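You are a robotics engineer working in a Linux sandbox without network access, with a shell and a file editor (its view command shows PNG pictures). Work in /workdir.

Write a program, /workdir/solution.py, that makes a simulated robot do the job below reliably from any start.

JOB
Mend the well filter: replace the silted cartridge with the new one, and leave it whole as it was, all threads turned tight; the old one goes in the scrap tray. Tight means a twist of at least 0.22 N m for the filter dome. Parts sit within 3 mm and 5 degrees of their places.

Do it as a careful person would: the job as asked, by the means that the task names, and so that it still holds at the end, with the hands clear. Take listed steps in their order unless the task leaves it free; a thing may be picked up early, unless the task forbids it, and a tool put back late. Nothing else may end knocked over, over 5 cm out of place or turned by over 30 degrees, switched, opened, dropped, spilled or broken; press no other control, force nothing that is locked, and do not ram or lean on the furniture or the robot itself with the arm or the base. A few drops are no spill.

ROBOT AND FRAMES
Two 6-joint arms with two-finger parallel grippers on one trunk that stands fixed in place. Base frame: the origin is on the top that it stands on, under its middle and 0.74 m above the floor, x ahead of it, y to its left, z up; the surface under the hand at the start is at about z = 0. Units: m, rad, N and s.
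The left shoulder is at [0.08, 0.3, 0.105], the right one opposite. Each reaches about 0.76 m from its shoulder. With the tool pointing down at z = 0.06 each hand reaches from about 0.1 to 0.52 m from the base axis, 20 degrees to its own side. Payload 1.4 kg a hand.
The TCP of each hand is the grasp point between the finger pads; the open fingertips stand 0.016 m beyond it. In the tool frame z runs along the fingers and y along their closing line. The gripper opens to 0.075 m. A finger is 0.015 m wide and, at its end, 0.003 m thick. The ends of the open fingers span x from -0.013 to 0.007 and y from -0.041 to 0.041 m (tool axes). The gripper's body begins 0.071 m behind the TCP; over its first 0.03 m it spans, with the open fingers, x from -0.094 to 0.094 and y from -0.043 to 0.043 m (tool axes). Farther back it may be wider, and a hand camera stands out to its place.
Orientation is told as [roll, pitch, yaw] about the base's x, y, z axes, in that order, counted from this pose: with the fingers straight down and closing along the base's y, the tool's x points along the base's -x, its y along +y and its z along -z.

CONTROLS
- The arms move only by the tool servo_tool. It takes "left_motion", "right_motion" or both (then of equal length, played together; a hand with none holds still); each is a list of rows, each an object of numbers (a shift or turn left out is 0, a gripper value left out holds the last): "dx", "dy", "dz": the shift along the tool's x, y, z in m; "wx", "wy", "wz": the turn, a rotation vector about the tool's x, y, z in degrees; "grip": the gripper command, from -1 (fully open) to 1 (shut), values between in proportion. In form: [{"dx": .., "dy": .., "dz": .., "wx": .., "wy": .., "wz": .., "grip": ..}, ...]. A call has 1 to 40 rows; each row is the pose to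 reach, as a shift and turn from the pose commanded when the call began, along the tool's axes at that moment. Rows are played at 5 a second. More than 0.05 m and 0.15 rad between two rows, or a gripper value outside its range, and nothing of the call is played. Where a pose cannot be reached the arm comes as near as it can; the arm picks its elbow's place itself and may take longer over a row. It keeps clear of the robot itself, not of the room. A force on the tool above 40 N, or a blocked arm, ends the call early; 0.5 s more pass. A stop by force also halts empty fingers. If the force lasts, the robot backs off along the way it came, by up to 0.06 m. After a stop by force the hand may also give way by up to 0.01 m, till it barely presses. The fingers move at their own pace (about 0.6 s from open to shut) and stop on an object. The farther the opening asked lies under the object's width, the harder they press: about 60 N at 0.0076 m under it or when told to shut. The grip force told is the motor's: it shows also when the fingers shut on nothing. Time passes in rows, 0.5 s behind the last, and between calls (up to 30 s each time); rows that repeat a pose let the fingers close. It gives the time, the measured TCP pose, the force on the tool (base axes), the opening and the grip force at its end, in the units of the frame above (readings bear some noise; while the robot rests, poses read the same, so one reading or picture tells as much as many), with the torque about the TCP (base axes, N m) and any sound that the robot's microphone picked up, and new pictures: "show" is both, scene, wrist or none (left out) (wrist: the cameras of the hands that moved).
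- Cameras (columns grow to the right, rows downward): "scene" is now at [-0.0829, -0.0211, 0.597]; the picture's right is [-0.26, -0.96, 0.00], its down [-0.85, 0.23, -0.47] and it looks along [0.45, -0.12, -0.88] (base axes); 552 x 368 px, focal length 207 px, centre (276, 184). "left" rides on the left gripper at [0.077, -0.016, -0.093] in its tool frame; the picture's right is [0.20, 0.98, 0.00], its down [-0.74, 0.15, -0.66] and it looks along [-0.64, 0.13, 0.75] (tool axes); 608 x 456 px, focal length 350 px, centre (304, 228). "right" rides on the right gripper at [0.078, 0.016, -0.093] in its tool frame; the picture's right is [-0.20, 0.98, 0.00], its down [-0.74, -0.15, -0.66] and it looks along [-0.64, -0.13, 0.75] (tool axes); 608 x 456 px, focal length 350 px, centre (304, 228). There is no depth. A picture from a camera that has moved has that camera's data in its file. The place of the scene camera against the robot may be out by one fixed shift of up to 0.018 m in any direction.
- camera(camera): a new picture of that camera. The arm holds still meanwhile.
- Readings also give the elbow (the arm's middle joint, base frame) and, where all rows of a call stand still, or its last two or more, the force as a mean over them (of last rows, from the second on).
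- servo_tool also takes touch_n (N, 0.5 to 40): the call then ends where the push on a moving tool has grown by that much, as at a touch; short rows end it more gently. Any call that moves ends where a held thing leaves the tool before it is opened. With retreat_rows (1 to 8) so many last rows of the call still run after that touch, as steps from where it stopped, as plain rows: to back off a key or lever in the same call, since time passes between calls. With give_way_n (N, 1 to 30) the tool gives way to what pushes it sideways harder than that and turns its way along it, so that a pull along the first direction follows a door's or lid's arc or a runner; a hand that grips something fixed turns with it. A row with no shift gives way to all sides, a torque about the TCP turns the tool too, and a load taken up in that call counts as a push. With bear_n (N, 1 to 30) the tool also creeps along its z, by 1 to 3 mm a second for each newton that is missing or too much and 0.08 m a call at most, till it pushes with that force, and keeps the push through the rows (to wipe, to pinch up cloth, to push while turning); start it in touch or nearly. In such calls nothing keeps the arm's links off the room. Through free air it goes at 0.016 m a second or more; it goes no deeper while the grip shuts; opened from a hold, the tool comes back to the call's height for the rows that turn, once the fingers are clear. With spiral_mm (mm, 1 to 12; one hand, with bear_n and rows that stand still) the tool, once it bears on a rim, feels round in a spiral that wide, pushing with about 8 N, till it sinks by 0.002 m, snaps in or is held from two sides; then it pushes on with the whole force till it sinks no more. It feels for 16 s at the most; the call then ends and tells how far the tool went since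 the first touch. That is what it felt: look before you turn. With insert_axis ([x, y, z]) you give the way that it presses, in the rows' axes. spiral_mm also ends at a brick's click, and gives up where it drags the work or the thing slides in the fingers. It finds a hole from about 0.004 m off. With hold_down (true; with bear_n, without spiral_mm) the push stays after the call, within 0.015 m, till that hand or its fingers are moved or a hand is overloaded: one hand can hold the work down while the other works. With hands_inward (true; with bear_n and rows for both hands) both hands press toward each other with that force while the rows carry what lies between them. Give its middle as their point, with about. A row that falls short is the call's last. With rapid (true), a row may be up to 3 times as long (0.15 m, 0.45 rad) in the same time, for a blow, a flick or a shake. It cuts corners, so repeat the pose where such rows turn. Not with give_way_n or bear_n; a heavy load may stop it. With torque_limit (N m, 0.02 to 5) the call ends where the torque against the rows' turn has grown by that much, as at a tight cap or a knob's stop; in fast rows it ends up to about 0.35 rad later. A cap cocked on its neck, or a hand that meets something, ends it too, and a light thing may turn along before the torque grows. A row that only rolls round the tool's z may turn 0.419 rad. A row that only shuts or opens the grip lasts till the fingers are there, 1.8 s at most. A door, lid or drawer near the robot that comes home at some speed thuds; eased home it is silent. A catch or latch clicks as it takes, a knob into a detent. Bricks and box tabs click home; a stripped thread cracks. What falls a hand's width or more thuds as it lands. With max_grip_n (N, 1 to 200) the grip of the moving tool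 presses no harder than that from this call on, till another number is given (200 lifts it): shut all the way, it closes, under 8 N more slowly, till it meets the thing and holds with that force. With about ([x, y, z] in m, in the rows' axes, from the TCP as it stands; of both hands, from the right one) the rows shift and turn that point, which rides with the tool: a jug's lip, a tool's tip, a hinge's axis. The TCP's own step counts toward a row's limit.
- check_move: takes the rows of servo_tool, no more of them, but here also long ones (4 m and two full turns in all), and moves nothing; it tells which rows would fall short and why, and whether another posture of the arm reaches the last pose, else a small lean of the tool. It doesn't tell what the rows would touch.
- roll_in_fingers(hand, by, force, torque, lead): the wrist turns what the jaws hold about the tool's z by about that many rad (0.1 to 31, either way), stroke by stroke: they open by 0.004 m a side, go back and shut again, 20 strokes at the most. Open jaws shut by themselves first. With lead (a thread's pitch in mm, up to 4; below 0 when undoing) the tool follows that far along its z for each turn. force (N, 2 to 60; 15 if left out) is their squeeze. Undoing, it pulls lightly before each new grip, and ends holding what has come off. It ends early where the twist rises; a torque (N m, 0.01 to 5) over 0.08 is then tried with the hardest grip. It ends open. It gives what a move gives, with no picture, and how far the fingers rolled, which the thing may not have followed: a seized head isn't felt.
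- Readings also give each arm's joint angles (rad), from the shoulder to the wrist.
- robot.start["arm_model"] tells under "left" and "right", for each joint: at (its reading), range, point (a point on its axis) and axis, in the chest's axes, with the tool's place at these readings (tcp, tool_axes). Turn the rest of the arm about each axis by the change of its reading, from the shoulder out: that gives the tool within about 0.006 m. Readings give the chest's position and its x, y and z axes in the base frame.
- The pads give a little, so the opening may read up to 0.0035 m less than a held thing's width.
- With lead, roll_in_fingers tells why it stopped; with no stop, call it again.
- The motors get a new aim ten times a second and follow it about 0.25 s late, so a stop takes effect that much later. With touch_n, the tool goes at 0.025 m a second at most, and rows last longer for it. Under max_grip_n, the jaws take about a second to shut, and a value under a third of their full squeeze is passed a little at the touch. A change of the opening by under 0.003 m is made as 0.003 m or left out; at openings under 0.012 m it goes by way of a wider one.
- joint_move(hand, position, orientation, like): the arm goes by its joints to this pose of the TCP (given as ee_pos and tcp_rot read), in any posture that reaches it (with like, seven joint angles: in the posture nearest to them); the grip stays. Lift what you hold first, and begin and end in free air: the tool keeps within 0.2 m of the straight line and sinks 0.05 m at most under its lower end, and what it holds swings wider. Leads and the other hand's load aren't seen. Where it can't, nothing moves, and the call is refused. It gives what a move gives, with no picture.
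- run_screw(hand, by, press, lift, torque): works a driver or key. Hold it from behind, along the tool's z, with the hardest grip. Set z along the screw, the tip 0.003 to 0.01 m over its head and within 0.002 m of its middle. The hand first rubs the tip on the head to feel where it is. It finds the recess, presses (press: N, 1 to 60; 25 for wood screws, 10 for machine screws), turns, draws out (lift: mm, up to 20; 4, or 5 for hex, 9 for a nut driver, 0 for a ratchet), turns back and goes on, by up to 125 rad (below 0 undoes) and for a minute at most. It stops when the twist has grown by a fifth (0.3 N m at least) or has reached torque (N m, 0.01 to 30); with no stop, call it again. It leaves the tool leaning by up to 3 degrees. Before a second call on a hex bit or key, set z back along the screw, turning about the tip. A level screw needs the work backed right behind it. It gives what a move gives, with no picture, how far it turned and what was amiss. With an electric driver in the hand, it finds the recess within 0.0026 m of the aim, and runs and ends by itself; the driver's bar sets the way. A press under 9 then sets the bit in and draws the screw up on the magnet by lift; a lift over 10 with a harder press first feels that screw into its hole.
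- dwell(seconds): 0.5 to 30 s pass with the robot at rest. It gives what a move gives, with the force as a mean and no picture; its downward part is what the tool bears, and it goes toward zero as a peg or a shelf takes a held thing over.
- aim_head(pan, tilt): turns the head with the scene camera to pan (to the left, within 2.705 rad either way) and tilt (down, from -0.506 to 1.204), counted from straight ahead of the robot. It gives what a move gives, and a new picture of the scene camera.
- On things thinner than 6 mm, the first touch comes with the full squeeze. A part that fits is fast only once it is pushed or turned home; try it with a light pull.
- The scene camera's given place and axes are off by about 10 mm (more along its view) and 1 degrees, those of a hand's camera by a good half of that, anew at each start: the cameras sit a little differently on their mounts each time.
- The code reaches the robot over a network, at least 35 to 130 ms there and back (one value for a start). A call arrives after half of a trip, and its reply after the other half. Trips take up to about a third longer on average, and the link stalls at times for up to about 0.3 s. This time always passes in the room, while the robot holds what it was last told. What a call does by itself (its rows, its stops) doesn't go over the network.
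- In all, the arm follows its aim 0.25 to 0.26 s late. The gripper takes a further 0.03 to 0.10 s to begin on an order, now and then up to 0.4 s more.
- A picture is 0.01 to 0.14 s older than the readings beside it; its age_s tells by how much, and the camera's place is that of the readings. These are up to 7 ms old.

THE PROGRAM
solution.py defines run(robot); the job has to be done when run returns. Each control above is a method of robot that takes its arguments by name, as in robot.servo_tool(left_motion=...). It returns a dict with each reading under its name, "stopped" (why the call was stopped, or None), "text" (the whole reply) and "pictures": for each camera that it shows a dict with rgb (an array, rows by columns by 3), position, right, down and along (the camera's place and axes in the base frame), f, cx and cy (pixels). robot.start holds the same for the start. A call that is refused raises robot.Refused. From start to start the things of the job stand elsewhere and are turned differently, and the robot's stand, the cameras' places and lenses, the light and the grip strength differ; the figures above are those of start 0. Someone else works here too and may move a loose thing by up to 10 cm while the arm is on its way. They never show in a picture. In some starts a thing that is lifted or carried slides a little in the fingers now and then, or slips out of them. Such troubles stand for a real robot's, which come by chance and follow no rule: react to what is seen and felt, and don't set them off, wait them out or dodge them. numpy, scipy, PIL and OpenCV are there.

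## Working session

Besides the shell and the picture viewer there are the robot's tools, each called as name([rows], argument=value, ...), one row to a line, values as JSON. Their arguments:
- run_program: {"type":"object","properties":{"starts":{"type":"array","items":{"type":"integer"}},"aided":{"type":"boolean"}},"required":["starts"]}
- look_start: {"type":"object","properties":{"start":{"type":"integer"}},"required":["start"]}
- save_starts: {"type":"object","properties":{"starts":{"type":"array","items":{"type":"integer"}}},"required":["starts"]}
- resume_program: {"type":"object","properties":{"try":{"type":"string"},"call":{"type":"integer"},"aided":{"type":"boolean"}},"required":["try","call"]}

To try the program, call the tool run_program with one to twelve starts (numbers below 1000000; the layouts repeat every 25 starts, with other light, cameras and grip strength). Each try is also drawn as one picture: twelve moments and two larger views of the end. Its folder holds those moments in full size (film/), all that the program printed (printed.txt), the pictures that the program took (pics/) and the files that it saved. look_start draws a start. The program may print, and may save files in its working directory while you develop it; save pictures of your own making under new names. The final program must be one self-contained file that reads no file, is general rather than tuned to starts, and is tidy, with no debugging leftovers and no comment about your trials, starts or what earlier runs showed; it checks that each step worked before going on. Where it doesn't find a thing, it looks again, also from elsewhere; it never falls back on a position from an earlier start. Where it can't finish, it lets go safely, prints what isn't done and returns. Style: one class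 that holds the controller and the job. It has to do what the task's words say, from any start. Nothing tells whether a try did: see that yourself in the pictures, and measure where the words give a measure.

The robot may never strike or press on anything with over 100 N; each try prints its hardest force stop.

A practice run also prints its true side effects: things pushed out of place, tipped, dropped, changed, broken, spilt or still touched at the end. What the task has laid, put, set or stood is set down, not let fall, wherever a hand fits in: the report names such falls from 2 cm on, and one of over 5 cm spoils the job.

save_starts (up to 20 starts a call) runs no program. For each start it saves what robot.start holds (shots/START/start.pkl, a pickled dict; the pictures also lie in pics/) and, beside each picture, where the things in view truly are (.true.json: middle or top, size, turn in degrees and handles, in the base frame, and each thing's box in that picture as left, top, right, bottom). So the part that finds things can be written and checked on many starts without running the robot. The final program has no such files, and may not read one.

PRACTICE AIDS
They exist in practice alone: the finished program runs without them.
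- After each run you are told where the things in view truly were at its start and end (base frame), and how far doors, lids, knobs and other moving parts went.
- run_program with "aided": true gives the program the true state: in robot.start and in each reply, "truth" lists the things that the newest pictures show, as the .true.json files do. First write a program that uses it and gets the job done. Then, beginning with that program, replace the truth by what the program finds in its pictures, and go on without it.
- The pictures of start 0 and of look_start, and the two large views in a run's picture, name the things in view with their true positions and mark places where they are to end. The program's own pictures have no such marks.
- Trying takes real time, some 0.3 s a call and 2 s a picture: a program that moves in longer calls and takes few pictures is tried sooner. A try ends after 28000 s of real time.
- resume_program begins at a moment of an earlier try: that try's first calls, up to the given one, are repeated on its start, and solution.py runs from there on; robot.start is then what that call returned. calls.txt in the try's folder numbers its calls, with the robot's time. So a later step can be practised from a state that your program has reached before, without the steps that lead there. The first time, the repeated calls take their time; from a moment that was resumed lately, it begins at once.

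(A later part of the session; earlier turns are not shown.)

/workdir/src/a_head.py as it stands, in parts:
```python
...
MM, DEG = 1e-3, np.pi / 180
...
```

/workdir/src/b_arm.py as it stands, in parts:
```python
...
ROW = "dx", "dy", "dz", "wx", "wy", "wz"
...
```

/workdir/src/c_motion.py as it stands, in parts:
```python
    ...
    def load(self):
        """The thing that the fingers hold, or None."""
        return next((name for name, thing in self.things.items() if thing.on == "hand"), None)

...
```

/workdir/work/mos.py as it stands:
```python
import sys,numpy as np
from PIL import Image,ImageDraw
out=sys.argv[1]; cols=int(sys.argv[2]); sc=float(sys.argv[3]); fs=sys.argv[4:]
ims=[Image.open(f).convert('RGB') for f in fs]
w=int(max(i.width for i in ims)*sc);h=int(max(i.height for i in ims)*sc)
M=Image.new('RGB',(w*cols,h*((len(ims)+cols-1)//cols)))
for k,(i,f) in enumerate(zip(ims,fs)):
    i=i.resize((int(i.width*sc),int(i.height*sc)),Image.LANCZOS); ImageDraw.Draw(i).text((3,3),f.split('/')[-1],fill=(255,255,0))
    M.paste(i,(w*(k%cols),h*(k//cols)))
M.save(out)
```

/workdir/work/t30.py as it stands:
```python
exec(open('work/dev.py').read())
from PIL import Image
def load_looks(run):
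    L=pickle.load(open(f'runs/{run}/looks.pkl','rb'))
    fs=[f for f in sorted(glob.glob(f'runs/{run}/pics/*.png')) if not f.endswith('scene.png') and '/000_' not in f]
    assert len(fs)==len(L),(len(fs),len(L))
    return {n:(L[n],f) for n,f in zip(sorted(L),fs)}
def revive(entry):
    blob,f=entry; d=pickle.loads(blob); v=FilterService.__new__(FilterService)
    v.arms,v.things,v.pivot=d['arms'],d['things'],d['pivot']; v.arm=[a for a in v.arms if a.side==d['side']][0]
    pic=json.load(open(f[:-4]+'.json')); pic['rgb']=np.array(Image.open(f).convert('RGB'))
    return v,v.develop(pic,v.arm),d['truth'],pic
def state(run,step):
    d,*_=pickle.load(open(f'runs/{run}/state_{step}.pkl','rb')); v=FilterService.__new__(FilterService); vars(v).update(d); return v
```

View /workdir/work/a.png

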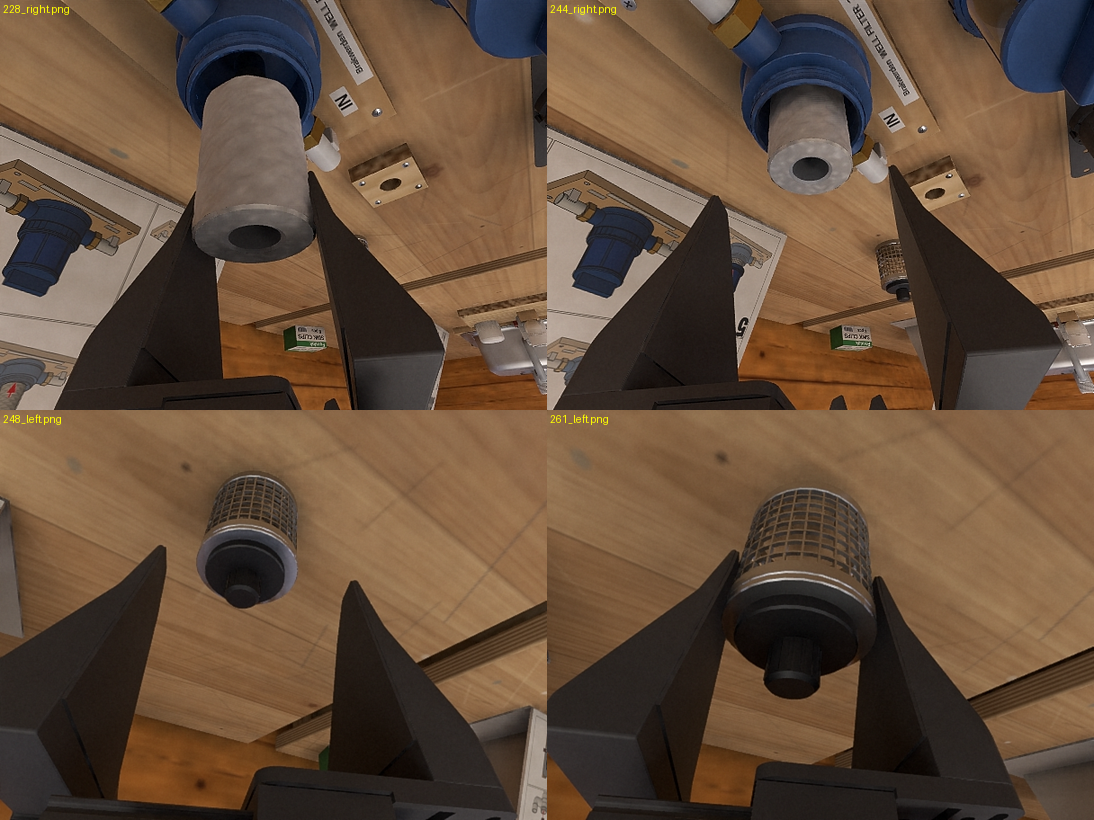

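```bash
cd /workdir && python work/mos.py work/a.png 2 0.9 $(ls runs/027_start71/pics/*png | tail -8 | head -2) runs/027_start71/film/1[01]*.png; sed -n '355,400p' runs/027_start52/log.txt | sed 's/  */ /g' | cut -c1-200
```

```text
258 t=470 r n=5 touch_n=10 [ -1.2 -0.3 160.1] yaw 35 tilt 22.6 F [3 3 0] Mz -0.01 w 0.0125 <dome err[0.1 0.8 0. ] tilt 0.2/0 dyaw -1 true 80>
259 t=472 r n=5 bear_n=8 [ -0.5 -0.2 158.3] yaw 35 tilt 23.2 F [-5 -2 2] Mz -0.05 w 0.0124 <dome err[ 1.1 1.1 -1.7] tilt 0.8/0 dyaw -1 true 80>
259 bear -> 0.002
259 POINT_DOME [891s]
260 t=476 r n=15 [ -0.2 1.6 159.4] yaw -41 tilt 23.4 F [-3 -6 -6] Mz 0.12 w 0.0125 <dome err[1.7 0.3 0.3] tilt 1.0/0 dyaw 0 true 3>
261 t=477 r n=3 bear_n=8 [ -0.2 1. 158.6] yaw -42 tilt 23.4 F [-2 0 18] Mz 0.03 w 0.0124 <dome err[ 1.9 -0.1 -0.5] tilt 1.1/0 dyaw -1 true 3>
261 bear -> 0.001
261 LET_GO dome @[ 198.5 -204.5 62. ] filter [901s]
262 t=479 r n=2 [ 15.4 13.4 157.1] yaw -44 tilt 24.4 F [-1 0 4] Mz -0.06 w 0.0746 
263 t=480 r n=5 [ 21.7 19.3 170.2] yaw -44 tilt 25.2 F [-2 -3 -4] Mz 0.05 w 0.0746 
264 t=482 r n=6 [ 31.9 24.3 185.7] yaw -44 tilt 26.8 F [ 0 0 -3] Mz 0.02 w 0.0746 
265 t=485 r n=8 [ 32.3 26.5 203. ] yaw -43 tilt 29.0 F [1 1 4] Mz -0.03 w 0.0746 
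266 t=486 r n=2 [ 20.9 65.7 230.1] yaw -42 tilt 33.8 F [ 0 0 -3] Mz 0.06 w 0.0746 
267 fit True {'filter': 0.42, 'dome': 0.67} tool [-0.4 -0.3 0. ] moved [-0.1 -0.2 -0.5] err[-0.2 -0. -0. ] tilt 0.3/0 dyaw -1 true 3
267 fit True {'filter': 0.4, 'dome': 0.68} tool [-0. -0. 0.] moved [ 0. -0. -0.] err[-0.2 -0.1 -0.1] tilt 0.3/0 dyaw -0 true 3
267 ===== tighten_the_dome
268 t=491 r n=22 [ 27.2 12.8 175.4] yaw 34 tilt 10.7 F [-2 -2 -1] Mz 0.09 w 0.0746 
269 t=496 r n=17 [ 2.6 45.9 175.6] yaw 135 tilt 18.6 F [-10 12 11] Mz -0.66 w 0.0744 
270 fit True {'filter': 0.0, 'dome': 0.73} tool [-0.4 0.6 -0. ] moved [ 2.7 -3.6 0.4] err[ 1.9 -3.1 0.3] tilt 1.2/0 dyaw -8 true 11
270 fit True {'filter': 0.0, 'dome': 0.67} tool [-0. 0.1 -0.1] moved [ 0.2 -0.1 0.2] err[ 2. -3.3 0.5] tilt 1.2/0 dyaw -1 true 11
271 t=499 r n=13 [ 15.1 59.6 174.8] yaw 144 tilt 18.8 F [-1 1 -2] Mz 0.06 w 0.0744 stopped in row 12 (right hand): the force on the tool passed its limit at 44 N (the readings are from after th
272 t=501 r n=4 max_grip_n=200 [ 4.3 49.3 169.7] yaw 141 tilt 16.2 F [-3 0 -3] Mz 0.0 w 0.0 
273 t=502 r n=2 [ 10. 59.6 174.8] yaw 142 tilt 19.2 F [1 2 5] Mz -0.03 w 0.0746 
274 t=503 r n=1 [ 5.9 56.5 180.5] yaw 142 tilt 18.1 F [ 0 -1 -4] Mz -0.02 w 0.0749 
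275 t=505 r n=28 [ -9.8 33.7 172.8] yaw 142 tilt 14.7 F [-4 3 7] Mz -0.04 w 0.0749 right hand out of reach, approached as far as the arm can: row 2 (row 2: joint 4 at its end (1 is at the shoul
276 fit False {'filter': 0.0, 'dome': 0.11} tool [0. 0. 0.] moved [0. 0. 0.] err[ 2. -3.3 0.5] tilt 1.2/0 dyaw -6 true 16
277 t=506 r n=29 [ -3.8 -3. 170.8] yaw 141 tilt 6.2 F [1 3 2] Mz -0.03 w 0.075 right hand out of reach, approached as far as the arm can: row 1 (row 1: joint 4 at its end (1 is at the shoul
278 fit True {'filter': 0.72, 'dome': 0.66} tool [ 0.1 0.4 -0.1] moved [-2.5 3. -0.1] err[ 0.2 -0.6 0.4] tilt 0.3/0 dyaw -7 true 17
278 fit True {'filter': 0.71, 'dome': 0.7} tool [-0. 0.1 -0. ] moved [-0.1 0.2 -0.1] err[ 0.1 -0.5 0.2] tilt 0.3/0 dyaw 0 true 17
279 t=513 r n=27 [ -0.8 -1.8 156.2] yaw -27 tilt 0.7 F [4 1 3] Mz 0.04 w 0.075 
280 t=514 r n=1 [ -0.7 1.6 159.4] yaw -27 tilt 1.0 F [ 0 -1 -4] Mz 0.07 w 0.075 
281 t=514 r n=1 [ 0.5 -0.4 158.7] yaw -28 tilt 0.9 F [0 1 2] Mz 0.03 w 0.075 
282 t=516 r n=4 max_grip_n=200 [ 0.1 -0.4 158.2] yaw -28 tilt 0.8 F [1 0 2] Mz 0.03 w 0.0126 
283 t=517 r n=2 bear_n=8 [ 0.1 -0.3 157.6] yaw -28 tilt 1.1 F [ 1 -1 18] Mz 0.08 w 0.0126 
283 bear -> 0.001
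284 t=519 r n=5 torque_limit=0.25 [ -0.1 -1.1 156.9] yaw -54 tilt 1.5 F [ 2 0 21] Mz 0.11 w 0.0127 
284 twist -> -0.463
285 t=522 r n=2 [ 0.1 -1.3 157.9] yaw -55 tilt 1.9 F [ 0 -1 1] Mz 0.0 w 0.075 
286 t=522 r n=1 [ -1.6 -1.9 163.2] yaw -55 tilt 3.8 F [ 0 1 -2] Mz -0.05 w 0.075 
287 t=529 r n=28 [ 0.5 3.8 167.3] yaw 125 tilt 6.6 F [1 3 3] Mz -0.01 w 0.075 
288 fit True {'filter': 0.75, 'dome': 0.6} tool [ 0.3 0.5 -0.2] moved [ 0. -0.4 -0. ] err[-0.3 -0.3 -0. ] tilt 0.3/0 dyaw 1 true -10
288 fit True {'filter': 0.76, 'dome': 0.6} tool [ 0. 0. -0.] moved [ 0.1 -0. -0. ] err[-0.2 -0.3 -0. ] tilt 0.4/0 dyaw -0 true -10
289 t=531 r n=3 [ 1.6 0.3 158.4] yaw 126 tilt 3.1 F [0 2 3] Mz -0.06 w 0.075 
290 t=532 r n=1 [ 0.7 -0. 159.1] yaw 126 tilt 3.2 F [2 1 2] Mz 0.0 w 0.075 
291 t=534 r n=4 max_grip_n=200 [ -0.3 -0.9 159. ] yaw 127 tilt 2.8 F [-1 -1 2] Mz -0.07 w 0.0126 
292 t=544 r n=28 torque_limit=0.25 [ -0.9 0.8 157. ] yaw -56 tilt 1.5 F [ 5 -1 9] Mz 0.12 w 0.0124 
```

View /workdir/work/a.png

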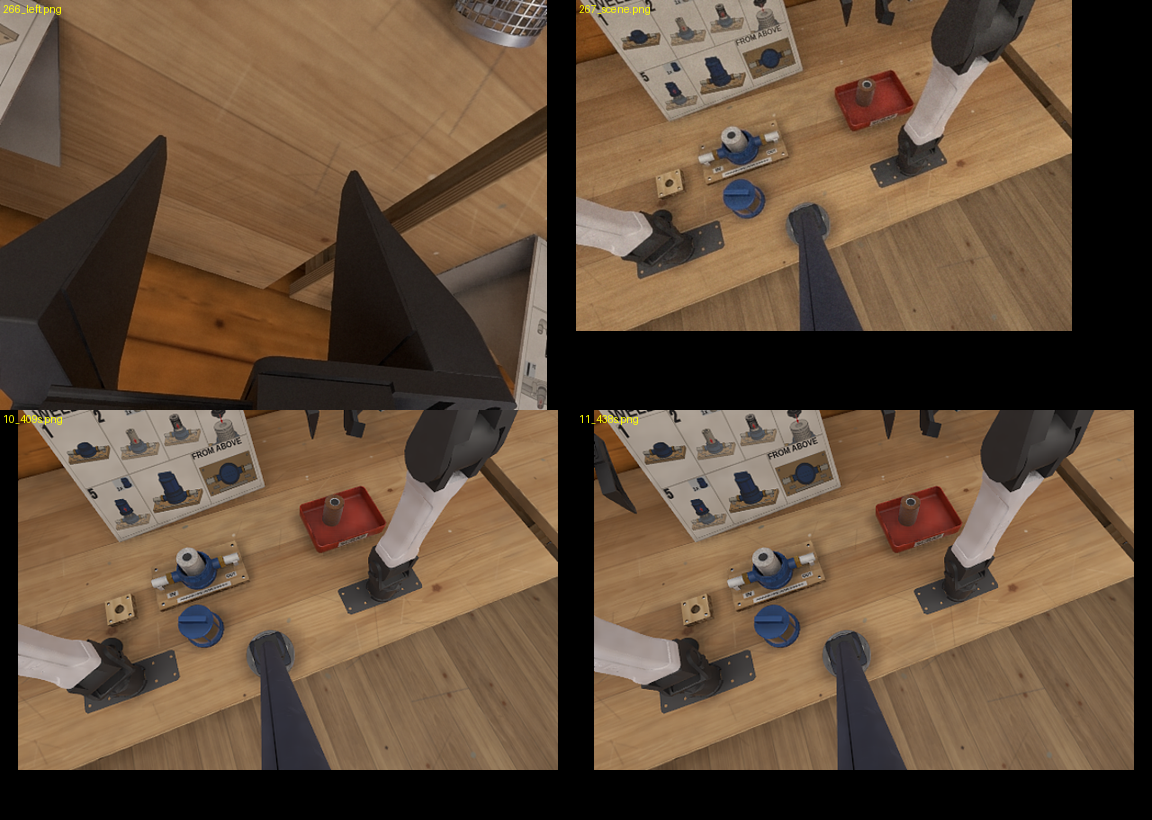

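```bash
cd /workdir && cat > work/t44.py <<'E'
exec(open('work/t30.py').read())
run=sys.argv[1]; v=state(run,'unscrew_the_dome'); a=v.arm; np.set_printoptions(precision=1)
print(a.limits/DEG)
for side,n,q0,aim0,q1,k in pickle.load(open(f'runs/{run}/moves.pkl','rb')):
    if int(sys.argv[2])<=n<=int(sys.argv[3]):
        r=k[side+'_motion'][-1]; print(n,'lead before',(aim0-q0)/DEG,'q after',q1/DEG,np.array([r[x] for x in ROW])*[1e3,1e3,1e3,1,1,1])
E
python work/t44.py 027_start52 256 272
```

```text
[[-148.  -88.   45.  -88.    2. -118.]
 [ 173.  118.  175.   88.  178.  118.]]
256 lead before [-0.4  3.7 -8.3  4.5  0.2  0.6] q after [ 27.5 -28.5 112.   74.9  87.3  -5.1] [ 5.4 -0.5  9.7 -0.   0.1  0.2]
257 lead before [ 0.   3.2 -7.6  4.1  0.1  0.5] q after [ 27.9 -29.5 115.5  72.4  87.3  -5.1] [ 6.1  1.5 11.  -0.2  0.  -0.4]
258 lead before [ 0.1  2.9 -7.3  4.2  0.   0.5] q after [ 28.  -30.7 118.8  70.5  87.1  -5.1] [ 6.8  0.3 10.  -0.1  0.4  0. ]
259 lead before [ 0.   3.  -7.2  4.3  0.2  0.4] q after [ 27.9 -31.2 119.5  69.7  87.1  -5.1] [-0.  0.  0.  0. -0.  0.]
260 lead before [ 0.1  3.5 -8.   5.1  0.2  0.5] q after [ 37.4 -21.9 113.2  84.8 112.6  78.8] [-19.4   1.7   2.6  27.8  -4.9  73.5]
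261 lead before [-0.2  3.2 -8.7  2.4  0.2  3. ] q after [ 37.3 -22.2 113.6  84.7 112.6  79.7] [ 0.  0.  0. -0. -0. -0.]
262 lead before [-0.1  3.4 -9.   2.5  0.2  2.2] q after [ 37.2 -22.1 114.2  79.8 112.5  81.1] [ 0.  0.  0. -0. -0. -0.]
263 lead before [ 0.   3.3 -9.7  7.4  0.4  0.8] q after [ 37.4 -21.7 111.2  80.2 112.4  81.2] [ -6.8  11.6 -11.8  -2.6  -0.4   1.1]
264 lead before [ -0.2   3.6 -10.2   7.    0.4   0.6] q after [ 36.9 -21.1 107.7  80.2 112.7  81.2] [ -8.4  13.7 -12.5  -2.7  -0.5   1.2]
265 lead before [ -0.    4.  -10.8   7.    0.1   0.3] q after [ 37.2 -23.4 105.9  80.  112.6  81. ] [ -5.    2.6 -14.4  -3.5  -0.3   1.1]
266 lead before [ -0.1   4.4 -10.8   7.1   0.1   0.4] q after [ 48.2 -24.4 102.2  80.  115.2  90.9] [ 18.3  26.9 -33.9  -8.4  -0.1   3.9]
268 lead before [ -0.9   4.9 -11.6   7.2   0.5   1.1] q after [ 28.9 -12.4 102.9  79.7  89.4  -3.7] [-17.9 -52.9  50.4  -3.8  27.9 -78.5]
269 lead before [ -0.2   3.5 -10.6   7.5   0.4   0.8] q after [ 44.6 -27.8 114.6  77.5  80.9 -89.5] [   8.1    8.2   -2.7    1.3   -3.1 -105.3]
271 lead before [-0.5  3.9 -9.7  9.6 10.4 -3.8] q after [ 43.6 -25.  113.6  76.2  79.6 -99. ] [ 29.6   3.    5.1  -5.1   9.1 -11.1]
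272 lead before [0. 0. 0. 0. 0. 0.] q after [ 43.4 -24.8 113.6  79.5  79.2 -97.1] [ 0. -0.  0.  0.  0.  0.]
```

```bash
cd /workdir && for r in runs/027_*; do echo "== $r"; grep -h "inhand\|spiral\|POINT" $r/log.txt | sed 's/  */ /g; s/\[ /[/g; s/ \]/]/g; s/dyaw[^w]*true [-0-9]*//g; s/cartridge//' | awk '/inhand/{ if (match($0,/slid \[[^]]*\]/)) { s=substr($0,RSTART+6,RLENGTH-7); split(s,a," "); m=sqrt(a[1]^2+a[2]^2+a[3]^2); if (m>2.2) print; else { if (match($0,/now err\[[^]]*\]/)) { s=substr($0,RSTART+8,RLENGTH-9); split(s,a," "); if (sqrt(a[1]^2+a[2]^2+a[3]^2)>3.5) print } } }; next} /spiral/{print}' | cut -c1-210; done
```

```text
== runs/027_start52
== runs/027_start54
== runs/027_start57
132 inhand screen 0.22 slid [-2. -1.2 0.9] -1.4 was err[-3. 0.2 0.5] tilt 0.1/0 now err[-0.1 0.3 -0.] tilt 1.5/0
== runs/027_start60
== runs/027_start63
102 inhand dome 0.26 slid [1.5 0. 4.7] -1.6 was err[-0.7 0.1 5.8] tilt 0.2/2  now err[0.4 -0.4 0.9] tilt 1.5/2 
134 inhand screen 0.26 slid [-0.4 -0. 0.6] 0.1 was err[-1.4 0.1 4.4] tilt 0.2/1 now err[-1.3 0.5 3.9] tilt 0.2/1
221 inhand screen 0.21 slid [-2.2 0.1 -1.2] 0.5 was err[-2.1 -1.9 -1.3] tilt 0.1/1 now err[-1.8 -0.2 0.2] tilt 0.5/1
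261 t=423 r n=3 bear_n=8 spiral_mm=7 [4.7 2.2 196.7] yaw 16 tilt 21.5 F [3 1 6] Mz -0.05 w 0.0126 <dome err[1.8 1.3 -0.8] tilt 5.2/3 > the right tool went since the first touch: [-0.0032, -0.0014, -0.0064] stop
== runs/027_start64
257 t=463 r n=3 bear_n=8 spiral_mm=7 [-1.2 1. 154.3] yaw 32 tilt 22.9 F [-6 -5 12] Mz -0.1 w 0.0126 <dome err[0.9 2.1 -4.7] tilt 3.0/0 > the right tool went since the first touch: [-0.0029, -0.0007, -0.0057]
== runs/027_start65
== runs/027_start66
195 inhand old  0.39 slid [0. 0.4 -0.3] -0.1 was err[-3.3 -1.5 -0.1] tilt 0.5/2 now err[-3.4 -1.1 0.2] tilt 0.5/2
225 inhand old  0.43 slid [-0.4 0. 0.1] 0.0 was err[-6. -1.7 0.5] tilt 0.5/0 now err[-5.6 -1.6 0.5] tilt 0.5/0
227 inhand old  0.43 slid [-0.3 -0. 0.4] -0.0 was err[-5.2 -0.7 -0.4] tilt 0.5/1 now err[-4.8 -0.7 -0.7] tilt 0.5/1
255 inhand new  0.39 slid [2.4 -0.6 -0.9] -1.0 was err[-1. 1.1 0.2] tilt 0.1/0 now err[-1.8 -1. 0.4] tilt 1.1/0
263 t=461 r n=3 bear_n=8 spiral_mm=7 [-0.1 3.7 87.1] yaw 70 tilt 13.3 F [0 1 3] Mz 0.04 w 0.047 <new err[-0.9 -0.4 0.1] tilt 1.6/3> the right tool went since the first touch: [0.0009, 0.0065, -0.0174] stopped i
== runs/027_start68
== runs/027_start71
172 inhand old  0.44 slid [-0.1 -0. 0.1] -0.0 was err[-7. -1.8 -1.5] tilt 0.7/2 now err[-6.9 -1.8 -1.5] tilt 0.7/2
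== runs/027_start72
== runs/027_start74
178 inhand old  0.44 slid [-0.1 0. 0.] -0.0 was err[-4.2 -2.2 -2.8] tilt 0.7/2 now err[-4.1 -2.2 -2.8] tilt 0.7/2
234 inhand screen 0.29 slid [-0.2 -0. 2.6] -0.6 was err[-1.1 1.2 2.6] tilt 0.2/1 now err[-0.6 0.5 0.1] tilt 0.7/1
265 inhand dome 0.25 slid [2.4 0.2 6.6] -1.1 was err[0.5 0.6 6.] tilt 0.4/2  now err[1.1 0.3 -1.] tilt 1.3/2 
```

```bash
cd /workdir && f(){ awk -v a=$2 -v b=$3 '$1>=a && $1<=b' runs/$1/log.txt | sed 's/  */ /g; s/\[ /[/g; s/ \]/]/g; s/dyaw[^>]*>/>/; s/touch_n=/T/; s/stopped in row/STOP/; s/(.* hand): the force on the tool changed.*//' | cut -c1-${4:-150}; }; f 027_start52 244 258; echo; f 027_start63 252 276 330; echo; f 027_start64 249 262
```

```text
244 t=447 r n=1 [-58.5 227.5 96.9] yaw 75 tilt 22.0 F [1 1 -3] Mz 0.01 w 0.075 
245 t=449 r n=4 max_grip_n=200 [-59.6 226.8 97.4] yaw 75 tilt 22.0 F [0 1 0] Mz 0.06 w 0.0125 
246 t=450 r n=3 [-60.4 226.5 105.1] yaw 75 tilt 21.7 F [1 0 -5] Mz 0.09 w 0.0125 <dome err[-1.3 -0. -0.] tilt 0.3/0 >
247 t=451 r n=3 [-60.2 225.5 114.7] yaw 75 tilt 22.3 F [0 1 -3] Mz 0.0 w 0.0125 <dome err[0.1 0.4 -0.4] tilt 0.2/0 >
248 t=453 r n=3 [-58.5 225.9 121.9] yaw 75 tilt 22.4 F [-2 -5 -5] Mz -0.02 w 0.0125 <dome err[0.2 -0.1 -1.2] tilt 0.5/0 >
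248 INSERT dome @[198.5 -204.5 62.] [853s]
248 BRING dome @[198.5 -204.5 62.] [853s]
249 inhand dome 0.25 slid [-0.5 1.6 0.3] 0.4 was err[0.2 -0.1 -1.2] tilt 0.5/0 dyaw -1 true 121 now err[-1.3 0.5 -1.2] tilt 0.3/0 dyaw -1 true 121
250 t=459 r n=21 [1. -1. 234.] yaw 34 tilt 26.5 F [0 -2 -4] Mz 0.08 w 0.0125 <dome err[0. 0.9 0.] tilt 4.0/4 >
251 inhand dome 0.25 slid [0.1 -0. -0.1] -0.1 was err[0. 0.9 0.] tilt 4.0/4 dyaw -1 true 80 now err[0. 0.9 0.1] tilt 4.1/4 dyaw -1 true 80
251 bring -> (0.604 shot)
251 LOWER dome @[198.5 -204.5 62.] 0.604 [869s]
252 t=461 r n=2 [5.6 3.7 228.7] yaw 35 tilt 24.2 F [-1 -2 -6] Mz 0.05 w 0.0124 <dome err[0.1 0.3 -0.4] tilt 1.8/2 >
253 t=462 r n=4 T10 [5.6 4. 218.5] yaw 35 tilt 24.3 F [3 -2 3] Mz 0.07 w 0.0124 <dome err[-0.8 0.7 0.4] tilt 1.9/2 >
254 t=464 r n=5 T10 [5.2 2.6 205.9] yaw 35 tilt 24.1 F [1 0 2] Mz 0.04 w 0.0124 <dome err[-0.4 1.2 -0.1] tilt 1.7/2 >
255 t=466 r n=5 T10 [2.4 1.9 194.3] yaw 35 tilt 23.1 F [2 0 2] Mz 0.07 w 0.0124 <dome err[0.2 1.1 0.2] tilt 0.7/1 >
256 t=467 r n=4 T10 [2.6 -0.3 184.3] yaw 34 tilt 22.7 F [2 2 2] Mz -0.04 w 0.0124 <dome err[-0.1 0.7 0.1] tilt 0.3/0 >
257 t=469 r n=5 T10 [1.6 0.4 171.9] yaw 35 tilt 22.8 F [2 0 2] Mz 0.01 w 0.0124 <dome err[0.1 1.5 -0.2] tilt 0.4/1 >
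258 t=470 r n=5 T10 [-1.2 -0.3 160.1] yaw 35 tilt 22.6 F [3 3 0] Mz -0.01 w 0.0125 <dome err[0.1 0.8 0.] tilt 0.2/0 >

252 t=406 r n=5 [-6.6 -167.8 118.6] yaw -23 tilt 15.6 F [0 0 -4] Mz 0.02 w 0.0126 <dome err[0.4 0.1 -0.1] tilt 0.2/0 >
252 INSERT dome @[299.8 -234.5 62.] [795s]
252 BRING dome @[299.8 -234.5 62.] [795s]
253 inhand dome 0.23 slid [-0.3 -0.6 -0.2] 0.0 was err[0.4 0.1 -0.1] tilt 0.2/0 dyaw -0 true 23 now err[0.4 -0.6 0.2] tilt 0.2/0 dyaw -0 true 23
254 t=411 r n=16 [6.5 1.6 228.2] yaw 15 tilt 20.5 F [-2 1 -1] Mz -0.03 w 0.0126 <dome err[0.3 -0. -1.] tilt 4.7/5 >
255 inhand dome 0.22 slid [-0. 0.4 0.3] 0.5 was err[0.3 -0. -1.] tilt 4.7/5 dyaw -0 true 61 now err[-0.1 0.3 -1.3] tilt 4.2/5 dyaw -0 true 61
255 bring -> (0.267 shot)
255 LOWER dome @[299.8 -234.5 62.] 0.267 [808s]
256 t=413 r n=3 [12.5 5.2 226.4] yaw 16 tilt 19.8 F [-4 -1 -6] Mz -0.04 w 0.0126 <dome err[0.3 0.9 -1.1] tilt 3.5/4 >
257 t=414 r n=4 T10 [11.2 4.6 214.8] yaw 16 tilt 19.2 F [4 2 4] Mz -0.04 w 0.0126 <dome err[-0.4 0.2 -0.8] tilt 3.0/4 >
258 t=416 r n=4 T10 [10.3 3.7 204.1] yaw 16 tilt 18.7 F [4 2 3] Mz -0.02 w 0.0126 <dome err[0.2 0.1 -0.6] tilt 2.4/3 >
259 t=417 r n=5 T10 [9.2 4. 203.5] yaw 16 tilt 19.2 F [-4 -2 -1] Mz -0.02 w 0.0126 <dome err[0.6 0.5 -1.2] tilt 3.0/4 > STOP 4 
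260 t=419 r n=3 bear_n=8 [8.1 3.3 202.2] yaw 16 tilt 19.6 F [0 0 18] Mz -0.04 w 0.0126 <dome err[0.7 0.9 -2.4] tilt 3.3/3 >
260 bear -> 0.001
261 t=423 r n=3 bear_n=8 spiral_mm=7 [4.7 2.2 196.7] yaw 16 tilt 21.5 F [3 1 6] Mz -0.05 w 0.0126 <dome err[1.8 1.3 -0.8] tilt 5.2/3 > the right tool went since the first touch: [-0.0032, -0.0014, -0.0064] STOP 3 (right hand): it sank and bears again, or is held from two sides; the commanded pose is now t
261 bear -> 0.006
262 t=424 r n=4 [2.7 1.6 206.3] yaw 16 tilt 21.3 F [-4 -2 -5] Mz 0.02 w 0.0126 <dome err[2.7 1.5 -1.2] tilt 5.0/3 >
263 t=426 r n=4 [5.1 2.1 217.7] yaw 16 tilt 21.3 F [-4 -1 -5] Mz 0.02 w 0.0126 <dome err[2.1 1.1 -0.7] tilt 5.0/3 >
264 t=427 r n=4 [3.6 3.1 228.6] yaw 16 tilt 21.3 F [-3 -3 -6] Mz 0.05 w 0.0126 <dome err[2.5 2. -0.9] tilt 5.0/3 >
265 inhand dome 0.23 slid [-0.4 -0.1 -0.2] 2.5 was err[2.5 2. -0.9] tilt 5.0/3 dyaw -0 true 62 now err[0.8 1.4 -0.7] tilt 2.5/3 dyaw -0 true 62
265 LOWER dome @[299.8 -234.5 62.] 0.267 [843s]
266 t=429 r n=2 [-0.2 -0.9 223.9] yaw 15 tilt 19.2 F [2 0 2] Mz 0.02 w 0.0126 <dome err[0.5 -0.1 -0.5] tilt 0.5/0 >
267 t=430 r n=1 [-2.2 -1.8 223.2] yaw 15 tilt 18.7 F [1 2 -1] Mz 0.05 w 0.0126 <dome err[0.2 -0.2 -0.2] tilt 0.2/0 >
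268 t=430 r n=1 [-2.7 -1.1 223.9] yaw 15 tilt 18.8 F [-1 -1 -5] Mz 0.05 w 0.0126 <dome err[0.8 1.5 -0.5] tilt 0.2/0 >
269 t=431 r n=1 [-2.1 -0.6 224.3] yaw 15 tilt 18.8 F [-3 -2 -6] Mz 0.05 w 0.0126 <dome err[0.3 1. -0.1] tilt 0.2/0 >
270 t=432 r n=1 [0.9 -1.8 223.7] yaw 15 tilt 18.6 F [-5 0 -6] Mz -0.01 w 0.0126 <dome err[1.2 0.8 -0.7] tilt 0.2/0 >
271 t=433 r n=4 T10 [0.5 -1.4 212.5] yaw 15 tilt 18.7 F [4 2 3] Mz 0.0 w 0.0126 <dome err[0.8 1.2 -0.9] tilt 0.2/0 >
272 t=435 r n=4 T10 [-0.1 -1.5 201.6] yaw 15 tilt 18.7 F [4 2 3] Mz 0.01 w 0.0126 <dome err[0.2 1.2 -0.7] tilt 0.2/0 >
273 t=436 r n=4 T10 [-1.7 0.4 190.5] yaw 15 tilt 18.8 F [5 1 3] Mz 0.06 w 0.0126 <dome err[0.7 1. -0.9] tilt 0.1/0 >
274 t=437 r n=4 T10 [0.4 -0.9 178.9] yaw 15 tilt 18.9 F [3 2 3] Mz -0.03 w 0.0126 <dome err[0.9 -0.2 -0.5] tilt 0.2/0 >
275 t=439 r n=4 T10 [-1.8 -1.1 167.9] yaw 15 tilt 18.9 F [4 2 2] Mz -0.01 w 0.0126 <dome err[0.7 0.5 -0.4] tilt 0.2/0 >
276 t=440 r n=4 T10 [-1.1 0. 156.8] yaw 15 tilt 18.6 F [5 2 3] Mz -0.04 w 0.0126 <dome err[0.1 0.5 -0.6] tilt 0.2/0 >

249 t=434 r n=2 [7.1 3.8 226.8] yaw 33 tilt 22.2 F [-3 -3 -6] Mz 0.05 w 0.0125 <dome err[-1. -0.3 -0.2] tilt 2.1/3 >
250 t=436 r n=4 T10 [6.7 3.9 216.2] yaw 33 tilt 22.0 F [4 1 3] Mz 0.09 w 0.0125 <dome err[-1.4 -0.3 0.1] tilt 2.0/3 >
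251 t=438 r n=5 T10 [6.1 2.9 205.2] yaw 33 tilt 21.6 F [4 3 3] Mz 0.07 w 0.0125 <dome err[-1.2 -0.5 0.1] tilt 1.6/3 >
252 t=439 r n=5 T10 [3.6 1.8 193.5] yaw 33 tilt 21.1 F [4 2 3] Mz -0.02 w 0.0125 <dome err[-1.1 0. -0.5] tilt 1.1/2 >
253 t=441 r n=5 T10 [2.3 0.7 181.] yaw 33 tilt 20.3 F [3 2 3] Mz 0.01 w 0.0125 <dome err[-1. -0.4 -0.1] tilt 0.3/1 >
254 t=443 r n=4 T10 [2.1 0.9 171.] yaw 33 tilt 20.4 F [3 2 3] Mz 0.0 w 0.0125 <dome err[-1.1 -0.2 -0.1] tilt 0.3/1 >
255 t=444 r n=5 T10 [0.3 -0.4 163.8] yaw 33 tilt 21.0 F [-4 -2 -2] Mz 0.0 w 0.0125 <dome err[-1.3 -0.5 -0.3] tilt 0.9/2 > STOP 5 
256 t=446 r n=3 bear_n=8 [2.2 -0. 162.] yaw 33 tilt 21.6 F [-1 -1 12] Mz -0.01 w 0.0125 <dome err[-0. 0.3 -1.1] tilt 1.6/0 >
256 bear -> 0.002
257 t=463 r n=3 bear_n=8 spiral_mm=7 [-1.2 1. 154.3] yaw 32 tilt 22.9 F [-6 -5 12] Mz -0.1 w 0.0126 <dome err[0.9 2.1 -4.7] tilt 3.0/0 > the right too
257 bear -> 0.008
257 POINT_DOME [854s]
258 t=466 r n=15 [-0.8 2.3 156.5] yaw -45 tilt 21.9 F [-4 -5 7] Mz 0.11 w 0.0127 <dome err[-0.3 -0.5 -1.5] tilt 2.8/0 >
259 t=468 r n=3 bear_n=8 [-1. 2.3 156.2] yaw -46 tilt 22.0 F [1 -1 14] Mz 0.06 w 0.0127 <dome err[-1.4 -0.4 -1.8] tilt 2.7/0 >
259 bear -> 0.000
259 LET_GO dome @[241.8 -180. 62.] filter [864s]
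260 t=469 r n=2 [4.8 9.3 153.2] yaw -46 tilt 21.2 F [-3 -3 2] Mz 0.05 w 0.075 
261 t=471 r n=5 [11. 14.3 165.3] yaw -47 tilt 21.7 F [1 -1 -3] Mz 0.04 w 0.075 
262 t=473 r n=6 [10.8 14.6 181.] yaw -46 tilt 22.9 F [3 3 2] Mz -0.02 w 0.075 
```

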